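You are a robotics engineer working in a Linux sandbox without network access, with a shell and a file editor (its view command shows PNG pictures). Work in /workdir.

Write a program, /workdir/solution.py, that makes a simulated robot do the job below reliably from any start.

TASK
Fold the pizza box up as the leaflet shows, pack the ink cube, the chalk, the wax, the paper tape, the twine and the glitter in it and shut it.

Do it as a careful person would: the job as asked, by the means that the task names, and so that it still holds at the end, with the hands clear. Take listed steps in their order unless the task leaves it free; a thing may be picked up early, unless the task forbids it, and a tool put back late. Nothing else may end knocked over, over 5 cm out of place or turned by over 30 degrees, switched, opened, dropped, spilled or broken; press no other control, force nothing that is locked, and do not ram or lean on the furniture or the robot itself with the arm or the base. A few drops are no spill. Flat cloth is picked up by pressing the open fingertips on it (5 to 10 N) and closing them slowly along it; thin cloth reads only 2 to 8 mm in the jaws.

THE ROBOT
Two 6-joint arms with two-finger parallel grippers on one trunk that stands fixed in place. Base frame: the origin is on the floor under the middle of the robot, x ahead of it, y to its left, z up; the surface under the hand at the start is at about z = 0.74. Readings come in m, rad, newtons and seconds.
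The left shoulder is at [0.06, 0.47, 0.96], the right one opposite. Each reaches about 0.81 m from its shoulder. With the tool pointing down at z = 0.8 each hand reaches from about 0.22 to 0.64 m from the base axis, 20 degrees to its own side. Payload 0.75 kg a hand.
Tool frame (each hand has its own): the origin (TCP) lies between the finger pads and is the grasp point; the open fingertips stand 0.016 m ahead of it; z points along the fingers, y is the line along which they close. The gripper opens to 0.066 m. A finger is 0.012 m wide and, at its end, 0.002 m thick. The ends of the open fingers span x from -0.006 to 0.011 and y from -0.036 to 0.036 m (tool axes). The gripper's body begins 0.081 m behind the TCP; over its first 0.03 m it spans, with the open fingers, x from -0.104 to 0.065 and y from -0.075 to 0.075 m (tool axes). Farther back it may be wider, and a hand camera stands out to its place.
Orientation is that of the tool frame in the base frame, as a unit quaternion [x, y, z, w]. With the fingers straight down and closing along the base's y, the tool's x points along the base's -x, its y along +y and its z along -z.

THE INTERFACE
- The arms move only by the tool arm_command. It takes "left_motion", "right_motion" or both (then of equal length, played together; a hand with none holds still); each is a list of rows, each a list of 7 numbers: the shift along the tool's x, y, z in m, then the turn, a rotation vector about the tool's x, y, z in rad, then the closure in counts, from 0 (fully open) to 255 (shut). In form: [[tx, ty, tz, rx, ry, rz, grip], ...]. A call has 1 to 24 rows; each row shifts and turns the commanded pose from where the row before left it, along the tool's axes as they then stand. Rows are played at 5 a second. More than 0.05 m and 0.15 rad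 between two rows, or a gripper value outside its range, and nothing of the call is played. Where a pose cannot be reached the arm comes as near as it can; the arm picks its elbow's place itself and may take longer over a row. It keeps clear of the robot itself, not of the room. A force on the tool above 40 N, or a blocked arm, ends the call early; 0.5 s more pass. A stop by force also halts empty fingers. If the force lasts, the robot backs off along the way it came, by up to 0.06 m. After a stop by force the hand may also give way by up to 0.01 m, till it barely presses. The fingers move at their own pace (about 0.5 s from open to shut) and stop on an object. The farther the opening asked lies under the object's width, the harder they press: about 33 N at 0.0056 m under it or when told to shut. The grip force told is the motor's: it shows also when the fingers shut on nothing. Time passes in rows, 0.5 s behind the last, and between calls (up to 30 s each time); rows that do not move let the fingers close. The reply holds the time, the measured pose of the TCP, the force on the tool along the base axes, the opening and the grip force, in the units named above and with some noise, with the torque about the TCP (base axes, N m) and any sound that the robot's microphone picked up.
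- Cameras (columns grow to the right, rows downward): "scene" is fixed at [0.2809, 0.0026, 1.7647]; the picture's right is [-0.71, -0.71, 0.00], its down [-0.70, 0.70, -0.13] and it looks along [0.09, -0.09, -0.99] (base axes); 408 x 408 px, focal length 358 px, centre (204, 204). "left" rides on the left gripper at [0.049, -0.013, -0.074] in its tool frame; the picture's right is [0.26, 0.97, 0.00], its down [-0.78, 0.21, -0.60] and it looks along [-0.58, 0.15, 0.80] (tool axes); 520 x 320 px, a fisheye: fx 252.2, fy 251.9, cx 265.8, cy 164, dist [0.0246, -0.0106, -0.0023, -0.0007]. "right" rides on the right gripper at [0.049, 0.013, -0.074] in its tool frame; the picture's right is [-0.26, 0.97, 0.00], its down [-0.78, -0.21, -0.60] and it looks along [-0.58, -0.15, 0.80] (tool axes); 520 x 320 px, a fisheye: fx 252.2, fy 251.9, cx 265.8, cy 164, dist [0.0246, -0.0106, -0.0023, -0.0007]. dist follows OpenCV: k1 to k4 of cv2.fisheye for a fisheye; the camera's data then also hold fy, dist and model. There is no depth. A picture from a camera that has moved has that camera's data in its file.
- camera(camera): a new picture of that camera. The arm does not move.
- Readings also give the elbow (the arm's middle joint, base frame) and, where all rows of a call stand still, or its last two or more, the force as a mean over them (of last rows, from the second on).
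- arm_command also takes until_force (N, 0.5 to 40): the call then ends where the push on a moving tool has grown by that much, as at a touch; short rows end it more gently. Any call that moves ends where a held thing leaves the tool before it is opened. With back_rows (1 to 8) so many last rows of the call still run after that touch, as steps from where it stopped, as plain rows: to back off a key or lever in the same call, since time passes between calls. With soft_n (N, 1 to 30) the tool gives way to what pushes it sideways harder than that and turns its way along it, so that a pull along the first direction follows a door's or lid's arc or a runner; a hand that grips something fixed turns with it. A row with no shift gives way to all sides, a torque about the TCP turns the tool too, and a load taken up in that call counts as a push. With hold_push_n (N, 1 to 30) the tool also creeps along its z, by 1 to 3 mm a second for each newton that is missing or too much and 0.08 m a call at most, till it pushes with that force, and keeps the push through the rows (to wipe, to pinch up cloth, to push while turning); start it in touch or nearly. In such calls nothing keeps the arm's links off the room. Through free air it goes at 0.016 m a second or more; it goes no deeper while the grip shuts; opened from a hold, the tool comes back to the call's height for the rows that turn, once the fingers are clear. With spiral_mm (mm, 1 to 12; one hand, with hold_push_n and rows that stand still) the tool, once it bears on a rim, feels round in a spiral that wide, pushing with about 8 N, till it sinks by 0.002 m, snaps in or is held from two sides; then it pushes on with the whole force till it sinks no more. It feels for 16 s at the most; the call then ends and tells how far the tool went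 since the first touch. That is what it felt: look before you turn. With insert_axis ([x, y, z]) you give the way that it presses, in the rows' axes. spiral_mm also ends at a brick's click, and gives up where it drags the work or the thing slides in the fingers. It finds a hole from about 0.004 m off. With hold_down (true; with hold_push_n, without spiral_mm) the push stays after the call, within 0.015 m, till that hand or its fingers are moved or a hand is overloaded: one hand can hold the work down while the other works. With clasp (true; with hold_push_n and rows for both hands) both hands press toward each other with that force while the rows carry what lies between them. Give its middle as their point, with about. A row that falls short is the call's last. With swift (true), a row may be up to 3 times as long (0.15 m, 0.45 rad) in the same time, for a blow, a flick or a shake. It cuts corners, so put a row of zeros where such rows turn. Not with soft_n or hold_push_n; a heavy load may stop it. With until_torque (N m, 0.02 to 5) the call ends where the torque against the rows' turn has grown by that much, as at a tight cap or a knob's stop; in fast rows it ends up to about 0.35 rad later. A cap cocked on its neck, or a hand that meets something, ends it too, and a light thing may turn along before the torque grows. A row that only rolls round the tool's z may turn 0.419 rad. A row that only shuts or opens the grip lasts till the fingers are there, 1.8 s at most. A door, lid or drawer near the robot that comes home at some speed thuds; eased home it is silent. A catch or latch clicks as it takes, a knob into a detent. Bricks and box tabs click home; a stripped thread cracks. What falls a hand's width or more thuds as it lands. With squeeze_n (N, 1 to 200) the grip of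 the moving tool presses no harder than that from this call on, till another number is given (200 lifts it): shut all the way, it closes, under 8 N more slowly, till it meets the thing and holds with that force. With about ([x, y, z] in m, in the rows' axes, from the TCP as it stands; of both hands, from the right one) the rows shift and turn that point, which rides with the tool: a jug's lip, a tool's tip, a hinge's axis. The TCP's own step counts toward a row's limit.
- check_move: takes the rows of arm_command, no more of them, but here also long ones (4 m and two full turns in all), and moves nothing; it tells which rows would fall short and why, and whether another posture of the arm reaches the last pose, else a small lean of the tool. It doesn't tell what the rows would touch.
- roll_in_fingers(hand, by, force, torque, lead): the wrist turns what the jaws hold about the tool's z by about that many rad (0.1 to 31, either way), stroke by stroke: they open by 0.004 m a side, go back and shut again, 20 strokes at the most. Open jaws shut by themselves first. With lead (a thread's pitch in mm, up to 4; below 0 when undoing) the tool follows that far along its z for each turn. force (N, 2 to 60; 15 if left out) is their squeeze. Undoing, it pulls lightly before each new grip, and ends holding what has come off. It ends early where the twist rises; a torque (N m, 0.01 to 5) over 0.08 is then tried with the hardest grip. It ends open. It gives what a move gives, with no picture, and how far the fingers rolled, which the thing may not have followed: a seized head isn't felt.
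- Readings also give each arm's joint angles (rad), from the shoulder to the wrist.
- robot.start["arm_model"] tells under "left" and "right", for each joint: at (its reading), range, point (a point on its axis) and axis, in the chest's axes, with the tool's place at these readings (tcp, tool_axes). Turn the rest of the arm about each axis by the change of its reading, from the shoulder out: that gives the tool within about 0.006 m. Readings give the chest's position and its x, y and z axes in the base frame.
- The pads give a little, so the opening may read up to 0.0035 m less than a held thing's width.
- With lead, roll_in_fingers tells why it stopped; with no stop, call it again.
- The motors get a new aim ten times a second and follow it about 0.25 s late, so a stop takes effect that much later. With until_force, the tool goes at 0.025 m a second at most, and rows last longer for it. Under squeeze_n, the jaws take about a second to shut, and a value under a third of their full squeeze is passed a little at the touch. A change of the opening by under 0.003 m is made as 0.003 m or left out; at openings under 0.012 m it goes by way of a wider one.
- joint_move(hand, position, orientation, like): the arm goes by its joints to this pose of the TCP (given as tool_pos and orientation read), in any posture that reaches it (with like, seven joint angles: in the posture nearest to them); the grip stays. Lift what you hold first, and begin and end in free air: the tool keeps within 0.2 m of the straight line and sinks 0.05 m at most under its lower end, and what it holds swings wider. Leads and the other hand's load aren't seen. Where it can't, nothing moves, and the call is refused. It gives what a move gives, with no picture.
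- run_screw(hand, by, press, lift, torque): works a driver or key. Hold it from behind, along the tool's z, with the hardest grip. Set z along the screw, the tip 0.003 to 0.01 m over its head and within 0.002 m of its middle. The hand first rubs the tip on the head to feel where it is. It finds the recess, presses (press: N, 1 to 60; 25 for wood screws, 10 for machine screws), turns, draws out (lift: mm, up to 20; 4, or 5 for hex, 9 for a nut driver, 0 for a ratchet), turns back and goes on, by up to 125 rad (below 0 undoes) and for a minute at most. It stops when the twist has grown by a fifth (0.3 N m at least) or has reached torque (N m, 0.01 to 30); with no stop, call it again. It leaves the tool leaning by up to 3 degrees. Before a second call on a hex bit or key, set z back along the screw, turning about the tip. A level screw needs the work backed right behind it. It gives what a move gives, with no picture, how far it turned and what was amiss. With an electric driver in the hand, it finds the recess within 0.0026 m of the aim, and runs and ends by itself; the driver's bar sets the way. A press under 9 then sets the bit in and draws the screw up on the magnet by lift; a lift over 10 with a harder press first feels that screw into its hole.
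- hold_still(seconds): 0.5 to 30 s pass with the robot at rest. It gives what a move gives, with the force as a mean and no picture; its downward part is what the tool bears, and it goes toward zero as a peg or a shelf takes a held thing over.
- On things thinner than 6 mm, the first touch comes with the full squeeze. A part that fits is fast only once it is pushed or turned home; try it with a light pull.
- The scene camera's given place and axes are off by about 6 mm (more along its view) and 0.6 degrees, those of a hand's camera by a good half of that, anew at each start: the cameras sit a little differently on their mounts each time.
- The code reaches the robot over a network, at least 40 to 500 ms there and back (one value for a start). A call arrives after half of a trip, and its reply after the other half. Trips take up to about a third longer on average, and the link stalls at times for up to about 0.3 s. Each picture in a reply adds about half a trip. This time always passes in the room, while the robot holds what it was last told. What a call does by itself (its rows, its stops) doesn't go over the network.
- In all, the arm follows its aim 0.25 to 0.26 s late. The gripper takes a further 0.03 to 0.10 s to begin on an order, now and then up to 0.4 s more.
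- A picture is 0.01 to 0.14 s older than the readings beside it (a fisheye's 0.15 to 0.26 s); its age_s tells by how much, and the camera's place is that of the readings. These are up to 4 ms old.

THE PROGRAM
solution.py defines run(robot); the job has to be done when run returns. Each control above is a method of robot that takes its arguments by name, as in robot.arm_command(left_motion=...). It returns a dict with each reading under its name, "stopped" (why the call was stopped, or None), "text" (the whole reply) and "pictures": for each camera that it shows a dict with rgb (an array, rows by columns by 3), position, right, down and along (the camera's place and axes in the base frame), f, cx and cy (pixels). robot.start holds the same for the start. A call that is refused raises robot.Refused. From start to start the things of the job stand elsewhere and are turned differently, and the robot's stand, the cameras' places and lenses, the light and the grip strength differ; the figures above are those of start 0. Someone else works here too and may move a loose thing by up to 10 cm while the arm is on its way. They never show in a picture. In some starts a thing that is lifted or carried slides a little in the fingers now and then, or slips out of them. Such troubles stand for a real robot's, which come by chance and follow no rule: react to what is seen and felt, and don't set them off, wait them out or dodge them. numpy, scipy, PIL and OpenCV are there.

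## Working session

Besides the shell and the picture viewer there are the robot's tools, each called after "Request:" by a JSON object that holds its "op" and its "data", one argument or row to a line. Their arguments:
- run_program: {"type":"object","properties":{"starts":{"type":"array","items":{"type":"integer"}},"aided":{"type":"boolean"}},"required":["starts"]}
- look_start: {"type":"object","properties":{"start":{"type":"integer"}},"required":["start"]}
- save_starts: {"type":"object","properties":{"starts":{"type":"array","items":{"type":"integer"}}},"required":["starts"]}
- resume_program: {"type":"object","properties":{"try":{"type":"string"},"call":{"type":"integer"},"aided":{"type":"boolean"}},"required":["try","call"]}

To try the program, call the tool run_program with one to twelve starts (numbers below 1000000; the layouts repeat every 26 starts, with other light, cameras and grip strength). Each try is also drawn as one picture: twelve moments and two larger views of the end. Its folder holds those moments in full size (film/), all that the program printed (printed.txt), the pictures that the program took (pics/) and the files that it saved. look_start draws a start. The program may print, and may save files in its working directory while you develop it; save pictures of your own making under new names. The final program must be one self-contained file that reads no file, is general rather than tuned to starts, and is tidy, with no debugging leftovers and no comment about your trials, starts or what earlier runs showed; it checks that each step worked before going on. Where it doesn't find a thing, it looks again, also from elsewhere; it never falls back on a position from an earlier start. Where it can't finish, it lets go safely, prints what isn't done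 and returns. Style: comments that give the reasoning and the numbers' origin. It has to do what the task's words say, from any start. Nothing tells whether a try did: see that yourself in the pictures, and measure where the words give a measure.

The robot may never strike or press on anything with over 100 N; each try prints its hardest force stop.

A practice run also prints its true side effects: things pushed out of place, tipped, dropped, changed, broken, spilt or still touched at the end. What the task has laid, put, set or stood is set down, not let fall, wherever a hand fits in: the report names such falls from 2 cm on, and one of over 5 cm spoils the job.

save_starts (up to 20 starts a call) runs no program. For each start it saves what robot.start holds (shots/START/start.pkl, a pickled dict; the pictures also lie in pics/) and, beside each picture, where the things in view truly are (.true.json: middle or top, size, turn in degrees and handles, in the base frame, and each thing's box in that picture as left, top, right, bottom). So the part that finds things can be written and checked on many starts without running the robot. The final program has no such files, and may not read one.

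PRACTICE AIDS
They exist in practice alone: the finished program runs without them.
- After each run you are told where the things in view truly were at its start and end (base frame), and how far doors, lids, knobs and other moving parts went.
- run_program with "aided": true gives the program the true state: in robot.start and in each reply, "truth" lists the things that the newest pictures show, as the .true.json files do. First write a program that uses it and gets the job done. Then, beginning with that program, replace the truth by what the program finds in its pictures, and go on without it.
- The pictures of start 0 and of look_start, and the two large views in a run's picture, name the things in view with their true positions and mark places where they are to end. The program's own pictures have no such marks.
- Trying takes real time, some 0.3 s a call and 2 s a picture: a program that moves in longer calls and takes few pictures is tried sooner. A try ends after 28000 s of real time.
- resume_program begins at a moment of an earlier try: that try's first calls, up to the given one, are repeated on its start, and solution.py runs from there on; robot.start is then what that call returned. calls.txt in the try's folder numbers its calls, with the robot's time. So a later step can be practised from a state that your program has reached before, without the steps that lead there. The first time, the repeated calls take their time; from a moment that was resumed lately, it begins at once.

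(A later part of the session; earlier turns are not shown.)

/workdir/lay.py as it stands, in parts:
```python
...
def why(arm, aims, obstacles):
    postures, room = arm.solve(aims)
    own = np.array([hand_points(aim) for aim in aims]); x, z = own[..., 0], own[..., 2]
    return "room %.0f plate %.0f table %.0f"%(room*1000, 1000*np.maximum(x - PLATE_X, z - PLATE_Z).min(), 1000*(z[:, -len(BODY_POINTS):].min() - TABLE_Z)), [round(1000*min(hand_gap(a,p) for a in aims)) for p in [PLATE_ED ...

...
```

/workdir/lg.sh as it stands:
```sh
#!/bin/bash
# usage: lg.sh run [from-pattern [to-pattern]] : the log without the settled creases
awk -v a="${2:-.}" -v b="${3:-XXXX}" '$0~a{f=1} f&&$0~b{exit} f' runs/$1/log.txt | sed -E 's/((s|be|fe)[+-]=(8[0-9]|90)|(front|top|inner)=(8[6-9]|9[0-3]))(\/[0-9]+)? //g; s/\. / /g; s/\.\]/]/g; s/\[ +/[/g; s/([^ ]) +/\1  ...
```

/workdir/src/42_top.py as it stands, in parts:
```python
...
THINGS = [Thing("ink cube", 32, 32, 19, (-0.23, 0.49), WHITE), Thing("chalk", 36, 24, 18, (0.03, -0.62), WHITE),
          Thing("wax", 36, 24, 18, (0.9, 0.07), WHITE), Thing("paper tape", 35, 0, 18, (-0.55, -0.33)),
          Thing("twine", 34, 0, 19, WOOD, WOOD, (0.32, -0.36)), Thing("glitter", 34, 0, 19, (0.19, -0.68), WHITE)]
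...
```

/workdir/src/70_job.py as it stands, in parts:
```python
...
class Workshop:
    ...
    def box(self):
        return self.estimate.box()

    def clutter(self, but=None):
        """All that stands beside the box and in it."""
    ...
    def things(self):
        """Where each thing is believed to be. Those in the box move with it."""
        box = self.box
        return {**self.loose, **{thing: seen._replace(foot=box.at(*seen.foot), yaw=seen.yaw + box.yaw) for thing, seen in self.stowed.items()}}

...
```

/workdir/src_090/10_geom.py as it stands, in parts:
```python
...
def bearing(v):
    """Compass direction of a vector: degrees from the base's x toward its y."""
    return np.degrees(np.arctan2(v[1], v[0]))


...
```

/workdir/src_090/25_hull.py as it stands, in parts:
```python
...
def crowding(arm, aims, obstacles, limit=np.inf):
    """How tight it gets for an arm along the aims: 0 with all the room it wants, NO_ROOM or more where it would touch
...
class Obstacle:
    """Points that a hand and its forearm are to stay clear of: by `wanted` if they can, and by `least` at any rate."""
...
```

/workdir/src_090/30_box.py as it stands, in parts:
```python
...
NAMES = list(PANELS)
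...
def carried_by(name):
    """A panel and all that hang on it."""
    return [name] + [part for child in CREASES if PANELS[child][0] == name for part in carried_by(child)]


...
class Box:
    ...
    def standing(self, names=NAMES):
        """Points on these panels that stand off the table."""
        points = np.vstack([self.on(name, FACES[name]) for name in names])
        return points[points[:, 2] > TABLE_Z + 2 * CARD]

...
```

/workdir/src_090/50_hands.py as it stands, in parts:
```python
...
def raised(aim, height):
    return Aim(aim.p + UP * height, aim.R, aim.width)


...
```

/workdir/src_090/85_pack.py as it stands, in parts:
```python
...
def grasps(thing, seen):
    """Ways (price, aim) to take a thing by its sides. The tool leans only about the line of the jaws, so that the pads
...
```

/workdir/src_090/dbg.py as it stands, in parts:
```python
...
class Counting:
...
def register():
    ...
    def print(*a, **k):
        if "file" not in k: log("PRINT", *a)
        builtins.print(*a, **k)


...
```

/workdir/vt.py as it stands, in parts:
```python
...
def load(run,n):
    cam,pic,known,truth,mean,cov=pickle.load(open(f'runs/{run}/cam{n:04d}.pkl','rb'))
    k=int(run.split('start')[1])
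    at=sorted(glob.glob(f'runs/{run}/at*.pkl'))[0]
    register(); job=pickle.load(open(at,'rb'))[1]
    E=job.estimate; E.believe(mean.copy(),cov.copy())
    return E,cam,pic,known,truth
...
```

```bash
cd /workdir; grep -B9 -A3 "no free way" runs/090_start19/log.txt | cut -c1-170; ./lg.sh 090_start5 | grep -B12 -A12 "no free way" | cut -c1-170; ./lg.sh 090_start19 | grep -B5 -A22 "no hand can bring" | cut -c1-250; cat src/85_pack.py
```

```text
[145] look l  True 0.92 err [-9.3  2.5 -0.3] be+=-17/-16 s-=81/80 fe-=-6/-6 be-=-6/-6 0.3s
      [146] fold_ear l [ 95. 101.  14.] lag [-4. -2. -6.] F [-6.  6.  2.] o 2 | s+=71 be+=-16 s-=81 fe-=-6 [-8.3  1.5 -1.3]
      [148] fold_ear l [35. 80. 23.] lag [ 0.  2. -6.] F [ 15. -14. -13.] o 3 | s+=66 fe+=85 be+=152 s-=81 fe-=-6 [-7.3  1.5 -1.3]
      [150] fold_ear l [64. 50. 25.] lag [-1. -2. -0.] F [-13.  15.   3.] o 30 | s+=86 be+=86 s-=81 fe-=-6 be-=-6 [-6.3  1.5 -2.3]
      [151] fold_ear l [65. 51. 75.] lag [-0. -1. -0.] F [ 0. -2. -7.] o 66 | s+=86 be+=86 s-=81 fe-=-6 be-=-6 [-6.3  1.5 -2.3]
[152] look l ['back ear+'] True 0.94 err [-7.4  2.2 -1. ] s+=86/87 be+=86/86 s-=81/80 fe-=-6/-6 be-=-6/-6 0.7s
== [152] t=343 cpu=49 fold the right front ear in
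      [153] let_go r [-21. -53.  56.] lag [-0. -0. -0.] F [ 4.  9. -8.] o 0 | s+=86 fe+=85 be+=86 s-=81 fe-=-6 [-7.4  3.2 -1. ]
[153] slide [339.   0. -14.] by [ 30. -45.   8.] bow 0
PRINT fold the right front ear in: no free way for the right hand
[153] WITHDRAW 
      [154] withdraw l [67. 47. 76.] lag [-0. -1. -0.] F [ 16. -18.  -3.] o 66 | s+=86 be+=86 s-=81 fe-=-6 be-=-6 [-7.4  3.2 -1. ]
      [157] withdraw r [-22. -55.  56.] lag [-0. -1. -0.] F [ 4. 11. -6.] o 0 | fe+=85 be+=86 s-=81 fe-=-6 be-=-6 [-7.4  3.2 -1. ]
 [579] tuck_lid l [-33 -5 77] lag [-4 0 -1] F [-7 6 5] o 56 r [89 -2 25] lag [1 -2 -1] F [3 1 -5] o 0 | top=85 inner=94 back=91 lid=68 flap=71 [7.7 -2.6 0.1]
 [580] tuck_lid l [-27 -6 73] lag [-3 -1 -2] F [-10 9 5] o 57 r [89 -2 27] lag [0 -2 1] F [14 10 -6] o 0 | top=85 inner=94 back=88 lid=71 flap=92 [7.7 -2.6 0.1]
 [581] tuck_lid l [-22 -2 67] lag [3 3 -5] F [-9 -4 7] o 58 r [89 -2 29] lag [1 -2 3] F [17 9 -5] o 0 | top=85 inner=94 back=86 lid=76 flap=104 [5.7 -5.6 2.1]
 [582] tuck_lid l [-23 -1 57] lag [4 4 -4] F [-9 -4 6] o 58 r [89 -2 29] lag [0 -2 3] F [13 5 -3] o 0 | top=85 inner=94 back=86 lid=82 flap=104 [5.7 -5.6 2.1]
 [583] tuck_lid l [-24 -1 47] lag [5 4 -5] F [-11 -2 7] o 58 r [89 -2 30] lag [0 -2 4] F [11 2 -2] o 0 | top=85 inner=94 back=86 lid=88 flap=104 [4.7 -6.6 3.1]
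 [584] tuck_lid l [-24 0 46] lag [5 5 -6] F [-3 3 5] o 58 r [89 -2 30] lag [0 -2 4] F [3 1 -2] o 0 | top=85 inner=94 back=86 lid=88 flap=102 [4.7 -6.6 3.1]
 [585] tuck_lid l [-27 -0 46] lag [6 5 -5] F [0 7 6] o 66 | top=85 inner=94 back=86 lid=88 flap=89 [7.7 -5.6 2.1]
 [586] tuck_lid l [-36 -3 49] lag [-4 2 -4] F [-6 10 4] o 66 | top=85 inner=94 back=86 lid=90 flap=88 [14.7 -1.6 3.1]
 [587] tuck_lid l [-36 -3 47] lag [-4 2 -5] F [-3 5 4] o 66 | top=85 inner=94 back=87 lid=94 flap=85 [14.7 -1.6 3.1]
 [588] tuck_lid l [-35 -3 46] lag [-3 2 -3] F [-8 10 11] o 66 | top=85 inner=94 back=87 lid=96 flap=83 [14.7 -1.6 3.1]
 [589] tuck_lid l [-35 -5 46] lag [-2 1 1] F [-0 -0 22] o 65 | top=85 inner=94 back=87 lid=96 flap=83 [13.7 0.4 3.1]
 [591] tuck_lid r [104 -3 107] lag [3 -3 1] F [2 2 -7] o 0 | top=85 inner=94 lid=96 flap=83 w-=95 [13.7 0.4 3.1]
PRINT shut the lid: no free way for the right hand
[591] WITHDRAW 
 [592] withdraw l [-35 -4 46] lag [-0 1 0] F [4 -7 -4] o 66 | top=85 inner=94 lid=96 flap=83 w-=95 [13.7 0.4 3.1]
 [593] withdraw l [-31 2 104] lag [-0 1 -1] F [2 -3 -7] o 66 | top=85 inner=94 back=87 lid=96 flap=83 [13.7 0.4 3.1]
 [595] withdraw r [109 -4 113] lag [4 -1 3] F [-1 0 -6] o 0 | top=85 back=87 lid=96 w+=91 w-=95 [13.7 0.4 3.1]
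[600] watch: MOVED [301 4 14] [9.4 -0.2 -0.3]
[601] survey [300 4 14] 0.98 [8.4 -0.3 -0.2] boards 2 leaflet [[648.0, -315.0], [692.0, 186.0]] ink c:1.09/8 chalk:1.14/7 wax:1.12/7 paper:1.14/8 twine:1.13/8 glitt:1.06 
[603] look l ['back', 'lid', 'flap'] True 0.82 err [5.9 -2.5 -0.1] top=85/88 back=87/87 lid=96/96 flap=83/88 w+=91/92 1.3s
[603] WITHDRAW 
PRINT The box is folded, packed and shut.
END 607 1523.8 165.206789713
 [502] slide l [1 88 76] lag [1 1 1] F [0 -1 -7] o 66 | back=42 w+=95 [-9.3 1.4 -0.7]
[503] look l True 0.72 err [-7.5 2.1 -0.5] back=42/45 w+=95/96 0.3s
[503] plan back right 0.81 st=20 sw=30 flip=-1 up= end=90 [328 -2 -9] [array([-35., 68., 40]), array([83., 20., 26])] 5.7s
== [503] t=1143 cpu=152 pack the ink cube
[503] plan back right 0.81 st=20 sw=30 flip=-1 up= end=90 [328 -2 -9] [array([-35., 68., 40]), array([83., 20., 26])] 0.4s
PRINT pack the ink cube: no hand can bring it into the box
[503] WITHDRAW 
 [504] withdraw l [1 88 77] lag [2 1 2] F [2 -2 -6] o 66 | back=42 w+=95 [-7.5 2.1 -0.5]
[509] survey [328 -2 -9] 0.96 [-8.5 2.2 -0.5] boards 2 leaflet [[752.0, -421.0], [696.0, 31.0]] ink c:0.91/8 chalk:0.91/9 wax:0.77/8 paper:0.84/11 twine:0.80/10 glitt:0.92/11 7.0s
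 [510] travel r [36 -26 78] lag [-2 1 -1] F [1 2 4] o 66 | back=42 w-=90 [-8.5 2.2 -0.5]
[511] look r ['back'] True 0.88 err [-9.3 1 -0.3] back=42/44 lid=0/-3 w-=90/91 0.7s
[511] errand left (34, 0) via 1 lean 30 jaws 74 -> 90 1.1s
 [514] travel l [237 156 67] lag [-1 -1 1] F [2 -1 4] o 66 | back=42 flap=62 w+=95 w-=90 [-9.3 1 -0.3]
[515] sight ink cube True 1.14 [612 111 748] 72 local [266 154 8] err [-8 -1] 71 0
 [516] pick l [267 155 13] lag [-1 2 -0] F [-17 10 4] o 60 | back=42 flap=62 w+=95 w-=90 [-9.3 1 -0.3]
 [517] pick l [269 155 14] lag [2 2 1] F [-13 7 4] o 32 | back=42 flap=62 w+=95 w-=90 [-9.3 1 -0.3]
 [519] pack l [36 1 53] lag [-1 1 -0] F [-5 10 3] o 32 | back=42 [-9.3 1 -0.3]
[520] look l True 0.93 err [-9.4 1.5 -0.6] back=42/44 0.3s
 [521] set_down l [39 1 10] lag [2 1 3] F [-6 11 8] o 32 | back=42 [-9.4 1.5 -0.6]
 [522] set_down l [38 2 7] lag [2 2 0] F [-5 10 5] o 40 | back=42 [-9.4 1.5 -0.6]
 [523] set_down l [26 1 54] lag [-0 2 -0] F [1 0 -8] o 40 | back=42 [-8.4 1.5 -0.6]
 [524] set_down l [26 1 64] lag [-1 1 0] F [0 0 -8] o 66 | back=42 [-8.4 1.5 -0.6]
[525] look l True 0.94 err [-8.8 1.7 -0.5] back=42/44 0.3s
[526] sight ink cube True 1.13 [362 -7 743] 81 local [36 0 3] err [-8 -0] 81 0
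== [526] t=1200 cpu=163 pack the chalk
[526] errand left (-22, 50) via 1 lean 15 jaws 171 -> 180 0.2s
 [527] travel l [192 180 70] lag [2 3 -0] F [3 -2 4] o 66 | back=42 flap=62 w+=95 w-=90 [-8.8 1.7 -0.5]
[528] sight chalk True 1.13 [542 131 748] 75 local [193 164 8] err [-5 1] 76 0


# ---------------------------------------------------------------- packing

# Six places on the floor (mm) that leave a finger's room between the things and to the walls.
SLOTS = list(product((-22, 34), (-50, 0, 50)))
Errand = namedtuple("Errand", "arm grasp via place slot")


def grasps(thing, seen):
    """Ways (price, aim) to take a thing by its sides. The tool leans only about the line of the jaws, so that the pads
    lie flat on it. The tips stay 3 mm over what it stands on, and the jaws leave it 4 mm a side."""
    if thing.width:
        jaws = [(seen.yaw + a, thing.width if a % 180 else thing.length) for a in range(0, 360, 90)]
    else:
        jaws = [(a, thing.length) for a in range(0, 360, 30)]
    options = []
    for (yaw, size), lean in product(jaws, (0, -15, 15, -30, 30)):
        R = about(toward(yaw), lean) @ attitude(0, 0, yaw - 90)
        depth = (thing.height / 2 - 3) * MM - TIP_HALF * abs(R[2, 0])
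        tip = seen.foot + UP * thing.height / 2 * MM - R[:, 2] * depth / R[2, 2]
        options.append((abs(lean) / 150 + (size - (thing.width or size)) / 40, Aim(tip, R, (size + 8) * MM)))
    return options


class Packer(Folder):

    SURE = 0.72                          # in a hand's picture true sightings score 0.8 (in glare 0.65), false ones 0.6
    CARRY = 0.048                        # a thing's underside over the table: 7 mm over the side walls, and no more

    def make_room(self):
        """Midway between the arms, where they can shut the box, they can also fill it. It is best slid while empty."""
        self.let_go()
        with suppress(NoRoom):
            self.arrange(self.lid_strokes(), centred=True)

    def on_ground(self, point):
        """The point on the table, a board or the box's floor that lies under this one."""
        on_board = any(cv2.pointPolygonTest(np.float32(corners[:, :2]), tuple(point[:2]), False) > 0 for corners in self.boards)
        in_box = depth_in("floor", self.box.local(point)) > 0
        return np.array([*point[:2], TABLE_Z + (CARD if in_box else BOARD[2] if on_board else 0)])

    def sight(self, view, colours, thing, near, radius):
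        """Look for a thing around a point in a hand's picture, and tell whether it is there. Right at the point less
        evidence will do."""
        taken = [seen.foot for other, seen in self.things.items() if other is not thing and seen.score > 0]
        there, around = (find_thing(view, colours, thing, self.on_ground(near), reach, taken) for reach in (0.015, radius))
        if self.on_ground(around.foot)[2] != around.foot[2]:
            around = find_thing(view, colours, thing, self.on_ground(around.foot), 0.03, taken)
        seen = max(there._replace(score=there.score + 0.15), around, key=lambda sighting: sighting.score)
        if seen.score > self.SURE:
            self.note(thing, seen)
        return seen.score > self.SURE

    def glance(self, arm):
        picture, colours = self.shoot(arm.name)
        return self.estimate.view(arm.name, picture), colours

    def seek(self, thing):
        """Find a thing from near by: where it was, in the box, on the boards, and all over the table."""
        table = [np.array([x, y, TABLE_Z]) for x in (0.28, 0.48) for y in (0.2, -0.2, 0.38, -0.38)]
        for place in [self.things[thing].foot, self.box.origin] + [corners.mean(0) for corners in self.boards] + table:
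            arm = self.nearest_arm(place)
            with suppress(Failed):
                self.turn_to(arm, self.on_ground(place), 0.12)
                if self.sight(*self.glance(arm), thing, place, 0.16):
                    return
        raise Failed("it is not to be found")

    def free_slots(self, thing):
        taken = [self.box.local(seen.foot)[:2] for other, seen in self.things.items() if other is not thing]
        return [slot for slot in SLOTS if all(np.linalg.norm(place - slot) > 40 for place in taken)]

    def carried(self, grasp, via, place, foot):
        """The corners of the way on which a thing, taken where its underside is at `foot`, gets over its place."""
        start = raised(grasp, TABLE_Z + self.CARRY - foot[2])
        end = raised(place, self.CARRY - CARD)
        return [start] + [Aim(np.r_[point[:2], end.p[2]], end.R, end.width) for point in via] + [end]

    def errands(self, thing, arm, grasp):
        """Ways (price, errand) to bring a thing from this grasp to a free place. Each arm fills its own side first,
        and the one that is nearer to the box leaves the near places to the other."""
        box, seen = self.box, self.things[thing]
        beside = box.at(-10, np.copysign(135, box.local(seen.foot)[1]), 0)
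        turns_tried = wrap(box.yaw - seen.yaw, 90) + np.arange(-135, 136, 15)
        for slot, degrees, via in product(self.free_slots(thing), turns_tried, ([], [beside])):
            R = about(UP, degrees)
            place = Aim(box.at(*slot, 3) + R @ (grasp.p - seen.foot), R @ grasp.R, grasp.width)
            askew = abs(wrap(seen.yaw + degrees - box.yaw, 90)) if thing.width else 0
            selfish = (slot[0] < 0) * np.clip(10 * arm.side * box.origin[1], 0, 0.3)
            yield ((50 - slot[1] * arm.side) / 100 + selfish + abs(degrees) / 600 + askew / 100 + 0.1 * len(via),
                   Errand(arm, grasp, via, place, slot))

    def plan_errand(self, thing, arms):
        """The roomiest way to bring a thing into the box."""
        foot, best = self.things[thing].foot, (2 * NO_ROOM, None)
        walls = [name for name in NAMES if name not in carried_by("back")]
        around = self.clutter(thing) + [Obstacle(self.box.standing(walls), 0.006, -0.001),
                                        Obstacle(self.box.standing(carried_by("back")), 0.025, 0.004)]

        def cost(errand, limit):
            way = through(self.carried(errand.grasp, errand.via, errand.place, foot), 0.04)
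            return crowding(errand.arm, [errand.grasp] + way + [errand.place], around, limit)

        for arm in arms:
            for price, grasp in cheapest(grasps(thing, self.things[thing]),
                                         lambda aim, limit: crowding(arm, [raised(aim, 0.06), aim], around, limit), 10):
                for more, errand in cheapest(self.errands(thing, arm, grasp), cost, 1, min(NO_ROOM, best[0] - price)):
                    best = (price + more, errand)
        if best[1] is None:
            raise NoRoom("no hand can bring it into the box")
        return best[1]

    def hover(self, thing):
        """Bring a hand over a thing, till a last look finds it where the grasp was planned. Gives the errand."""
        for _ in range(5):
            planned, errand = self.things[thing], self.plan_errand(thing, self.arms)
            self.park(self.hands.other(errand.arm))
            self.travel(errand.arm, backed(errand.grasp, 0.06)._replace(width=OPEN))
            if not self.sight(*self.glance(errand.arm), thing, planned.foot, 0.12):
                self.seek(thing)
                continue
            seen = self.things[thing]
            turned = wrap(seen.yaw - planned.yaw, 90 if thing.width == thing.length else 180)
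            if np.linalg.norm(seen.foot - planned.foot) < 0.012 and abs(turned) < 12:
                R = about(UP, turned)
                return errand._replace(grasp=errand.grasp._replace(p=seen.foot + R @ (errand.grasp.p - planned.foot), R=R @ errand.grasp.R))
        raise Failed("it is never where it was just seen")

    def pick(self, thing, errand):
        hands, arm, grasp = self.hands, errand.arm, errand.grasp
        others = self.obstacles(self.box, but=thing)
        _, (wide,) = roomiest(arm, [(-more * 10, [grasp._replace(width=grasp.width + more)]) for more in (0.02, 0.01, 0)], others, np.inf)
        hands.follow({arm: through([arm.goal, backed(wide, 0.025)], 0.012) + line(backed(wide, 0.025), wide, 0.005)}, rest=1)
        if arm.now.p[2] - wide.p[2] > 0.008:
            raise Failed("a finger has landed on it")
        hands.follow({arm: [grasp._replace(width=0.0)]}, rest=5, squeeze_n=12)       # N; the things weigh a few grams
        if abs(arm.opening + 0.009 - grasp.width) > 0.007:
            raise Failed("the fingers did not get it")

    def set_down(self, arm, place):
        """Lower what the hand holds till it stands, whether or not it has slid in the fingers, and let go."""
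        touch = raised(place._replace(width=0.0), -0.002)
        self.hands.follow({arm: line(arm.goal, raised(touch, 0.012), 0.012) + line(raised(touch, 0.012), touch, 0.003)}, rest=1)
        self.hands.follow({arm: [touch._replace(width=arm.opening + 0.008)]}, rest=2)
        self.hands.move(arm, backed(arm.goal, 0.02), raised(backed(arm.goal, 0.02), 0.03), step=0.008, squeeze_n=200)
        self.hands.move(arm, raised(arm.goal._replace(width=OPEN), 0.01), rest=2)

    def pack(self, thing):
        self.let_go()
        try:
            errand = self.hover(thing)
        except NoRoom:
            self.make_room()
            errand = self.hover(thing)
        hands, arm, box, seen = self.hands, errand.arm, self.box, self.things[thing]
        self.pick(thing, errand)
        way = [aim._replace(width=0.0) for aim in self.carried(errand.grasp, errand.via, errand.place, seen.foot)]
        held = errand.grasp.p - seen.foot
        try:
            hands.follow({arm: line(arm.goal, way[0], 0.01) + through(way, 0.02)}, rest=1)
            self.estimate.drift(arm)
            self.estimate.loosen(0.002, 1)
            if not self.look(arm):
                raise Failed("the box is not to be made out")
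            self.set_down(arm, box.carry([errand.place], self.box)[0])
        except (Failed, hands.robot.Refused):
            if arm.opening > 0.01:
                self.set_down(arm, arm.now._replace(p=self.on_ground(arm.now.p) + UP * held[2]))
            raise
        finally:
            self.note(thing, seen._replace(foot=self.on_ground(arm.now.p), score=0))
        self.estimate.loosen(0.002, 1)
        self.look(arm)
        if not self.sight(*self.glance(arm), thing, self.box.at(*errand.slot, 3), 0.05):
            self.seek(thing)

    def take_stock(self):
        """Before the lid hides them, see that each thing is still where it belongs; one that is not is packed again."""
        arm = self.nearest_arm(self.box.origin)
        self.turn_to(arm, self.box.origin, 0.12)
        self.look(arm)
        view, colours = self.glance(arm)
        for thing in THINGS:
            if not self.sight(view, colours, thing, self.things[thing].foot, 0.02):
                self.seek(thing)
        for thing in THINGS:
            if not self.packed(thing):
                self.pack(thing)
                raise Failed(f"the {thing.name} had to be put in its place again")
```

```bash
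cd /workdir; for r in runs/090_*; do echo $r; grep -o "leaflet \[\[[^a-z]*\]\]" $r/log.txt | uniq | head -5; done; sed -n 78,112p src/42_top.py; ls runs/090_start19/at*; cat lay.py | head -70
```

```text
runs/090_start1
leaflet [[722.0, -143.0], [722.0, 415.0]]
leaflet [[779.0, -150.0], [687.0, 371.0]]
leaflet [[777.0, -150.0], [685.0, 371.0]]
runs/090_start12
leaflet [[619.0, -125.0], [710.0, 344.0]]
leaflet [[613.0, -124.0], [704.0, 346.0]]
runs/090_start19
leaflet [[768.0, -418.0], [712.0, 33.0]]
leaflet [[753.0, -421.0], [697.0, 32.0]]
leaflet [[752.0, -421.0], [697.0, 32.0]]
leaflet [[752.0, -421.0], [697.0, 30.0]]
leaflet [[752.0, -421.0], [696.0, 31.0]]
runs/090_start23
leaflet [[680.0, -446.0], [652.0, 84.0]]
leaflet [[690.0, -425.0], [663.0, 85.0]]
leaflet [[690.0, -418.0], [664.0, 76.0]]
runs/090_start3
leaflet [[634.0, -243.0], [719.0, 243.0]]
leaflet [[636.0, -242.0], [721.0, 239.0]]
leaflet [[636.0, -239.0], [723.0, 257.0]]
leaflet [[636.0, -243.0], [724.0, 257.0]]
leaflet [[635.0, -243.0], [720.0, 239.0]]
runs/090_start5
leaflet [[649.0, -302.0], [684.0, 197.0]]
leaflet [[650.0, -315.0], [685.0, 185.0]]
leaflet [[648.0, -316.0], [692.0, 186.0]]
leaflet [[648.0, -315.0], [692.0, 186.0]]
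runs/090_start7
leaflet [[631.0, -360.0], [722.0, 110.0]]
leaflet [[623.0, -357.0], [715.0, 116.0]]
runs/090_start9
leaflet [[665.0, -218.0], [665.0, 301.0]]
leaflet [[660.0, -203.0], [660.0, 319.0]]
leaflet [[662.0, -203.0], [662.0, 322.0]]
leaflet [[662.0, -203.0], [662.0, 331.0]]
leaflet [[662.0, -203.0], [662.0, 322.0]]


def find_leaflet(view, colours, known):
    """The ends of the leaflet's foot. It is as white as the table, but full of thin dark lines, most of them level."""
    chart = Chart(view)
    lines = cv2.morphologyEx(colours.light, cv2.MORPH_BLACKHAT, disc(2)) / colours.light
    unknown = (cv2.dilate(chart.mask(known), disc(3)) == 0) & (chart.points[..., 0] > 0.5)
    ink = unknown & (chart.of(lines * colours.free) > 0.06)
    parts = cv2.connectedComponents(cv2.dilate(np.uint8(ink), disc(6)))[1]
    sheet = unknown & (parts == np.bincount(parts[ink], minlength=1).argmax())
    strokes, drawings = chart.points[sheet & ink], chart.points[sheet & (chart.of(colours.pink * colours.free) > 0.25)]
    if len(strokes) < 500 or len(drawings) < 100:
        return None
    skew = max(range(-30, 31), key=lambda a: (np.bincount(np.int32(strokes @ toward(a) / 0.004)) ** 2).sum())
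    back, along = toward(skew), toward(skew + 90)
    foot = np.percentile(drawings @ back, 0.3) - 0.022       # the lowest drawing shows this far beyond the foot
    return [foot * back + end * along + TABLE_Z * UP for end in np.percentile(strokes @ along, [0, 100])]


# Length, width (0 for a round thing) and height in mm; the colour of the top as log(red / green) and
# log(blue / green); and that of its middle and of its side where they tell it from shade or wood. All as measured in
# pictures.
Thing = namedtuple("Thing", "name length width height tint middle side", defaults=[None, None])
WHITE, WOOD, PINK = (-0.03, 0.04), (0.08, -0.15), (0.31, 0.07)
THINGS = [Thing("ink cube", 32, 32, 19, (-0.23, 0.49), WHITE), Thing("chalk", 36, 24, 18, (0.03, -0.62), WHITE),
          Thing("wax", 36, 24, 18, (0.9, 0.07), WHITE), Thing("paper tape", 35, 0, 18, (-0.55, -0.33)),
          Thing("twine", 34, 0, 19, WOOD, WOOD, (0.32, -0.36)), Thing("glitter", 34, 0, 19, (0.19, -0.68), WHITE)]
Sighting = namedtuple("Sighting", "score foot yaw")      # foot: the middle of the thing's underside


def top_rim(thing):
    """Points around a thing's top and the outward normals there, from its middle and with its length along x."""
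    if not thing.width:
        normals = np.array([toward(a) for a in range(0, 360, 15)])
        return normals * thing.length / 2 * MM, normals
runs/090_start19/at0000.pkl
runs/090_start19/at0026.pkl
runs/090_start19/at0062.pkl
runs/090_start19/at0108.pkl
runs/090_start19/at0125.pkl
runs/090_start19/at0152.pkl
runs/090_start19/at0191.pkl
runs/090_start19/at0209.pkl
runs/090_start19/at0255.pkl
runs/090_start19/at0315.pkl
runs/090_start19/at0361.pkl
runs/090_start19/at0419.pkl
runs/090_start19/at0462.pkl
runs/090_start19/at0490.pkl
runs/090_start19/at0503.pkl
runs/090_start19/at0526.pkl
runs/090_start19/at0538.pkl
runs/090_start19/at0551.pkl
runs/090_start19/at0564.pkl
runs/090_start19/at0577.pkl
runs/090_start19/at0591.pkl
runs/090_start19/at0594.pkl
import json,glob,pickle,time,sys,numpy as np
exec(''.join(open(f).read() for f in sorted(glob.glob('/workdir/src/[0-9]*.py'))+['/workdir/src/dbg.py']))
def layout(i):
    T={}
    for f in glob.glob(f'/workdir/shots/{i}/**/*.true.json',recursive=True):
        j=json.load(open(f)); j=j if isinstance(j,list) else j.get('things',j)
        for t in j: T[t['name']]=t
    b=T['pizza box']
    box=Box(np.array([*b['centre'][:2],0.7415]),about(UP,wrap(b['yaw']+90)),{n:0 for n in CREASES})
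    return box,T,pickle.load(open(f'/workdir/shots/{i}/start.pkl','rb'))
class Dummy:
    def __init__(s,start): s.start=start
def shop(i,cls):
    box,T,s=layout(i)
    W=cls(Dummy(s)); E=W.estimate
    E.mean[E.POSE]=[*box.origin[:2],np.radians(box.yaw)]
    for trio in (THINGS[:3],THINGS[3:]):
        c=np.array([T[t.name]['centre'] for t in trio]); d=max((a-b for a in c for b in c),key=np.linalg.norm)
        tb=[t for k,t in T.items() if k.endswith('board') and np.linalg.norm(np.array(t['centre'])-c.mean(0))<0.05]
        mid,yaw=(np.array(tb[0]['centre']),tb[0]['yaw']+90) if tb else (c.mean(0),bearing(d))
        W.boards.append(np.array([*mid[:2],0.748])+rectangle(0.24,0.085)@about(UP,yaw).T)
        for t in trio: W.loose[t]=Sighting(1,np.array([*T[t.name]['centre'][:2],0.748]),T[t.name]['yaw'])
    pic=s['pictures']['scene']; C=Colours(pic,[]); v=View(pic)
    move,_,_=find_box(v,C,box,[-2,0,2]); v=v.moved(np.array([-move[0],-move[1],0,0,0,0]))
    W.leaflet=find_leaflet(v,C,box_outlines(box)+W.boards)
    return W
def why(arm, aims, obstacles):
    postures, room = arm.solve(aims)
    own = np.array([hand_points(aim) for aim in aims]); x, z = own[..., 0], own[..., 2]
    return "room %.0f plate %.0f table %.0f"%(room*1000, 1000*np.maximum(x - PLATE_X, z - PLATE_Z).min(), 1000*(z[:, -len(BODY_POINTS):].min() - TABLE_Z)), [round(1000*min(hand_gap(a,p) for a in aims)) for p in [PLATE_EDGE]+[o.points for o in obstacles]]

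# old checkpoints hold things with other fields; offline tools use a cast per run and camera
_CASTS={}
def casts_for(run,cam):
    if run not in _CASTS:
        _CASTS[run]={"left":[],"right":[],"scene":[]}
        for f in sorted(glob.glob(f'/workdir/runs/{run}/cam*.pkl'))[::3]:
            c,pic=pickle.load(open(f,'rb'))[:2]; Colours(pic,_CASTS[run][c])
    return list(_CASTS[run][cam])
```

```bash
cd /workdir; export OMP_NUM_THREADS=1 OPENBLAS_NUM_THREADS=1; sed -i 's/move,_,_=find_box/move,*_=find_box/' lay.py; cat > t33.py <<'EOF'
from lay import *
register(); job=pickle.load(open('runs/090_start19/at0503.pkl','rb'))[1]
th=THINGS[0]; seen=job.things[th]; print(seen, job.box.origin, job.box.yaw, job.leaflet)
walls = [name for name in NAMES if name not in carried_by("back")]
around = job.clutter(th) + [Obstacle(job.box.standing(walls), 0.006, -0.001), Obstacle(job.box.standing(carried_by("back")), 0.025, 0.004)]
for arm in job.arms:
    for price,g in grasps(th,seen):
        c=crowding(arm,[raised(g,0.06),g],around)
        if c<9: print(arm.name,round(bearing(g.R[:,1])),g.R[:,2].round(2),'%.2f'%c,why(arm,[raised(g,0.06),g],around))
EOF
python3 t33.py
```

```text
Sighting(score=np.float32(0.91112775), foot=array([0.6, 0.1, 0.7]), yaw=np.float64(76.5)) [ 0.3 -0.   0.7] -8.502792729568494 [array([ 0.8, -0.4,  0.7]), array([0.7, 0. , 0.7])]
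left 76 [ 0.5 -0.1 -0.9] 3.81 ('room 6 plate 278 table 59', [35, 18, 4, 35, 35, 2])
left -104 [ 0.5 -0.1 -0.9] 3.69 ('room 8 plate 247 table 49', [35, 17, 4, 35, 35, 2])
```

```bash
cd /workdir; sed -n 150,207p src/dbg.py; ls ex | tail -5; cat ex/q2*; ls runs/090_start9/at*; cat src/10_geom.py | head -30
```

```text
    _wrap(Packer, "sight", sight)
    _wrap(Packer, "plan_errand", lambda W, e, dt, thing, arms: log(_n(W), "errand", e.arm.name, e.slot, "via", len(e.via), "lean", round(np.degrees(np.arccos(-e.grasp.R[2, 2]))), "jaws", round(bearing(e.grasp.R[:, 1])), "->", round(bearing(e.place.R[:, 1]) - W.box.yaw), f"{dt:.1f}s"))

    def followed(H, out, dt, paths, *a, **k):
        W = H.robot.job
        if W is None or min(arm.goal.p[2] for arm in paths) > TABLE_Z + 0.11 and not sys._getframe(2).f_code.co_name.endswith("lid"): return
        f = sys._getframe(2)
        while f.f_code.co_name in ("move", "push", "rub", "new", "press"): f = f.f_back
        log("     ", _n(W), f.f_code.co_name, *[f"{arm.name[0]} {W.box.local(arm.now.p).round()} lag {((arm.now.p - arm.goal.p) @ W.box.axes * 1000).round()} F {arm.force.round()} o {arm.opening * 1000:.0f}" for arm in paths], "|", tstr(W), err(W))
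    _wrap(Hands, "follow", followed)
    def begin(W, step):
        log(f"== {_n(W)} t={W.hands.robot.t:.0f} cpu={time.process_time():.0f} {step.what}")
        save_state(f"at{W.hands.robot.n:04d}", W)
    _wrap(Job, "carry_out", None, begin)
    _wrap(Workshop, "withdraw", None, lambda W: log(_n(W), "WITHDRAW", "".join(traceback.format_exception(sys.last_exc)[-3:]) if getattr(sys, "last_exc", None) else ""))
    global print
    import builtins
    def print(*a, **k):
        if "file" not in k: log("PRINT", *a)
        builtins.print(*a, **k)


def start_job(robot):
    instrument()
    robot = Counting(robot)
    job = robot.job = Job(robot)
    return job


def resume_job(robot, path):
    instrument()
    return load_state(path, Counting(robot))


def go_on(job, first, last=None):
    """Carry out the steps from the one whose words hold `first`, up to and with the one that holds `last`."""
    steps = job.steps(job.arms)
    names = [s.what for s in steps]
    i = [k for k, n in enumerate(names) if first in n][0]
    j = [k for k, n in enumerate(names) if last in n][-1] if last else len(names)
    for s in steps[i:j + 1]:
        if not job.carry_out(s):
            print("gave up:", s.what); return False
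    return True


_run = run


def run(robot):
    instrument()
    robot = Counting(robot)
    init = Job.__init__
    def new(self, r):
        init(self, r); robot.job = self
    Job.__init__ = new
    _run(robot)
    log("END", robot.n, robot.t, time.process_time())
r2.py
r3.py
r4.py
r5.py
s1.py


def run(robot):
    job = resume_job(robot, "/workdir/runs/086_start3/at0376.pkl")
    cam, pic, known, truth, mean, cov = pickle.load(open("/workdir/runs/086_start3/cam0395.pkl", "rb"))
    H, E = job.hands, job.estimate
    E.believe(mean, cov)
    E.believe(*E.fit(cam, pic, Colours(pic), 30)[:2])
    H.take(robot.start)
    for arm in job.arms:
        arm.restart(arm.q)
    H.left.width, H.right.width = 0.0, OPEN
    job.holder, job.pressure = H.left, HOLD
    H.follow({H.left: [staying(-f * UP) for f in (8, 15, 22, 28)]})
    stroke = FlapStroke(H.right, "flap", 112, 0, 30, 1)
    with suppress(Failed):
        job.lift_edge(stroke)
runs/090_start9/at0000.pkl
runs/090_start9/at0026.pkl
runs/090_start9/at0059.pkl
runs/090_start9/at0105.pkl
runs/090_start9/at0123.pkl
runs/090_start9/at0139.pkl
runs/090_start9/at0159.pkl
runs/090_start9/at0185.pkl
runs/090_start9/at0230.pkl
import re
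from collections import Counter, namedtuple
from contextlib import suppress
from functools import lru_cache, partial
from itertools import product

import cv2
import numpy as np
from scipy.spatial.transform import Rotation

MM = 0.001
UP = np.array([0.0, 0.0, 1.0])
TABLE_Z = 0.74                       # from the robot's description


class Failed(Exception):
    """A step could not be done."""


class NoRoom(Failed):
    """No way was found that keeps the hands clear."""


class FellShort(Failed):
    """The robot would not take a hand all the way."""


class Slipped(Failed):
    """What the fingers held has left them."""
```

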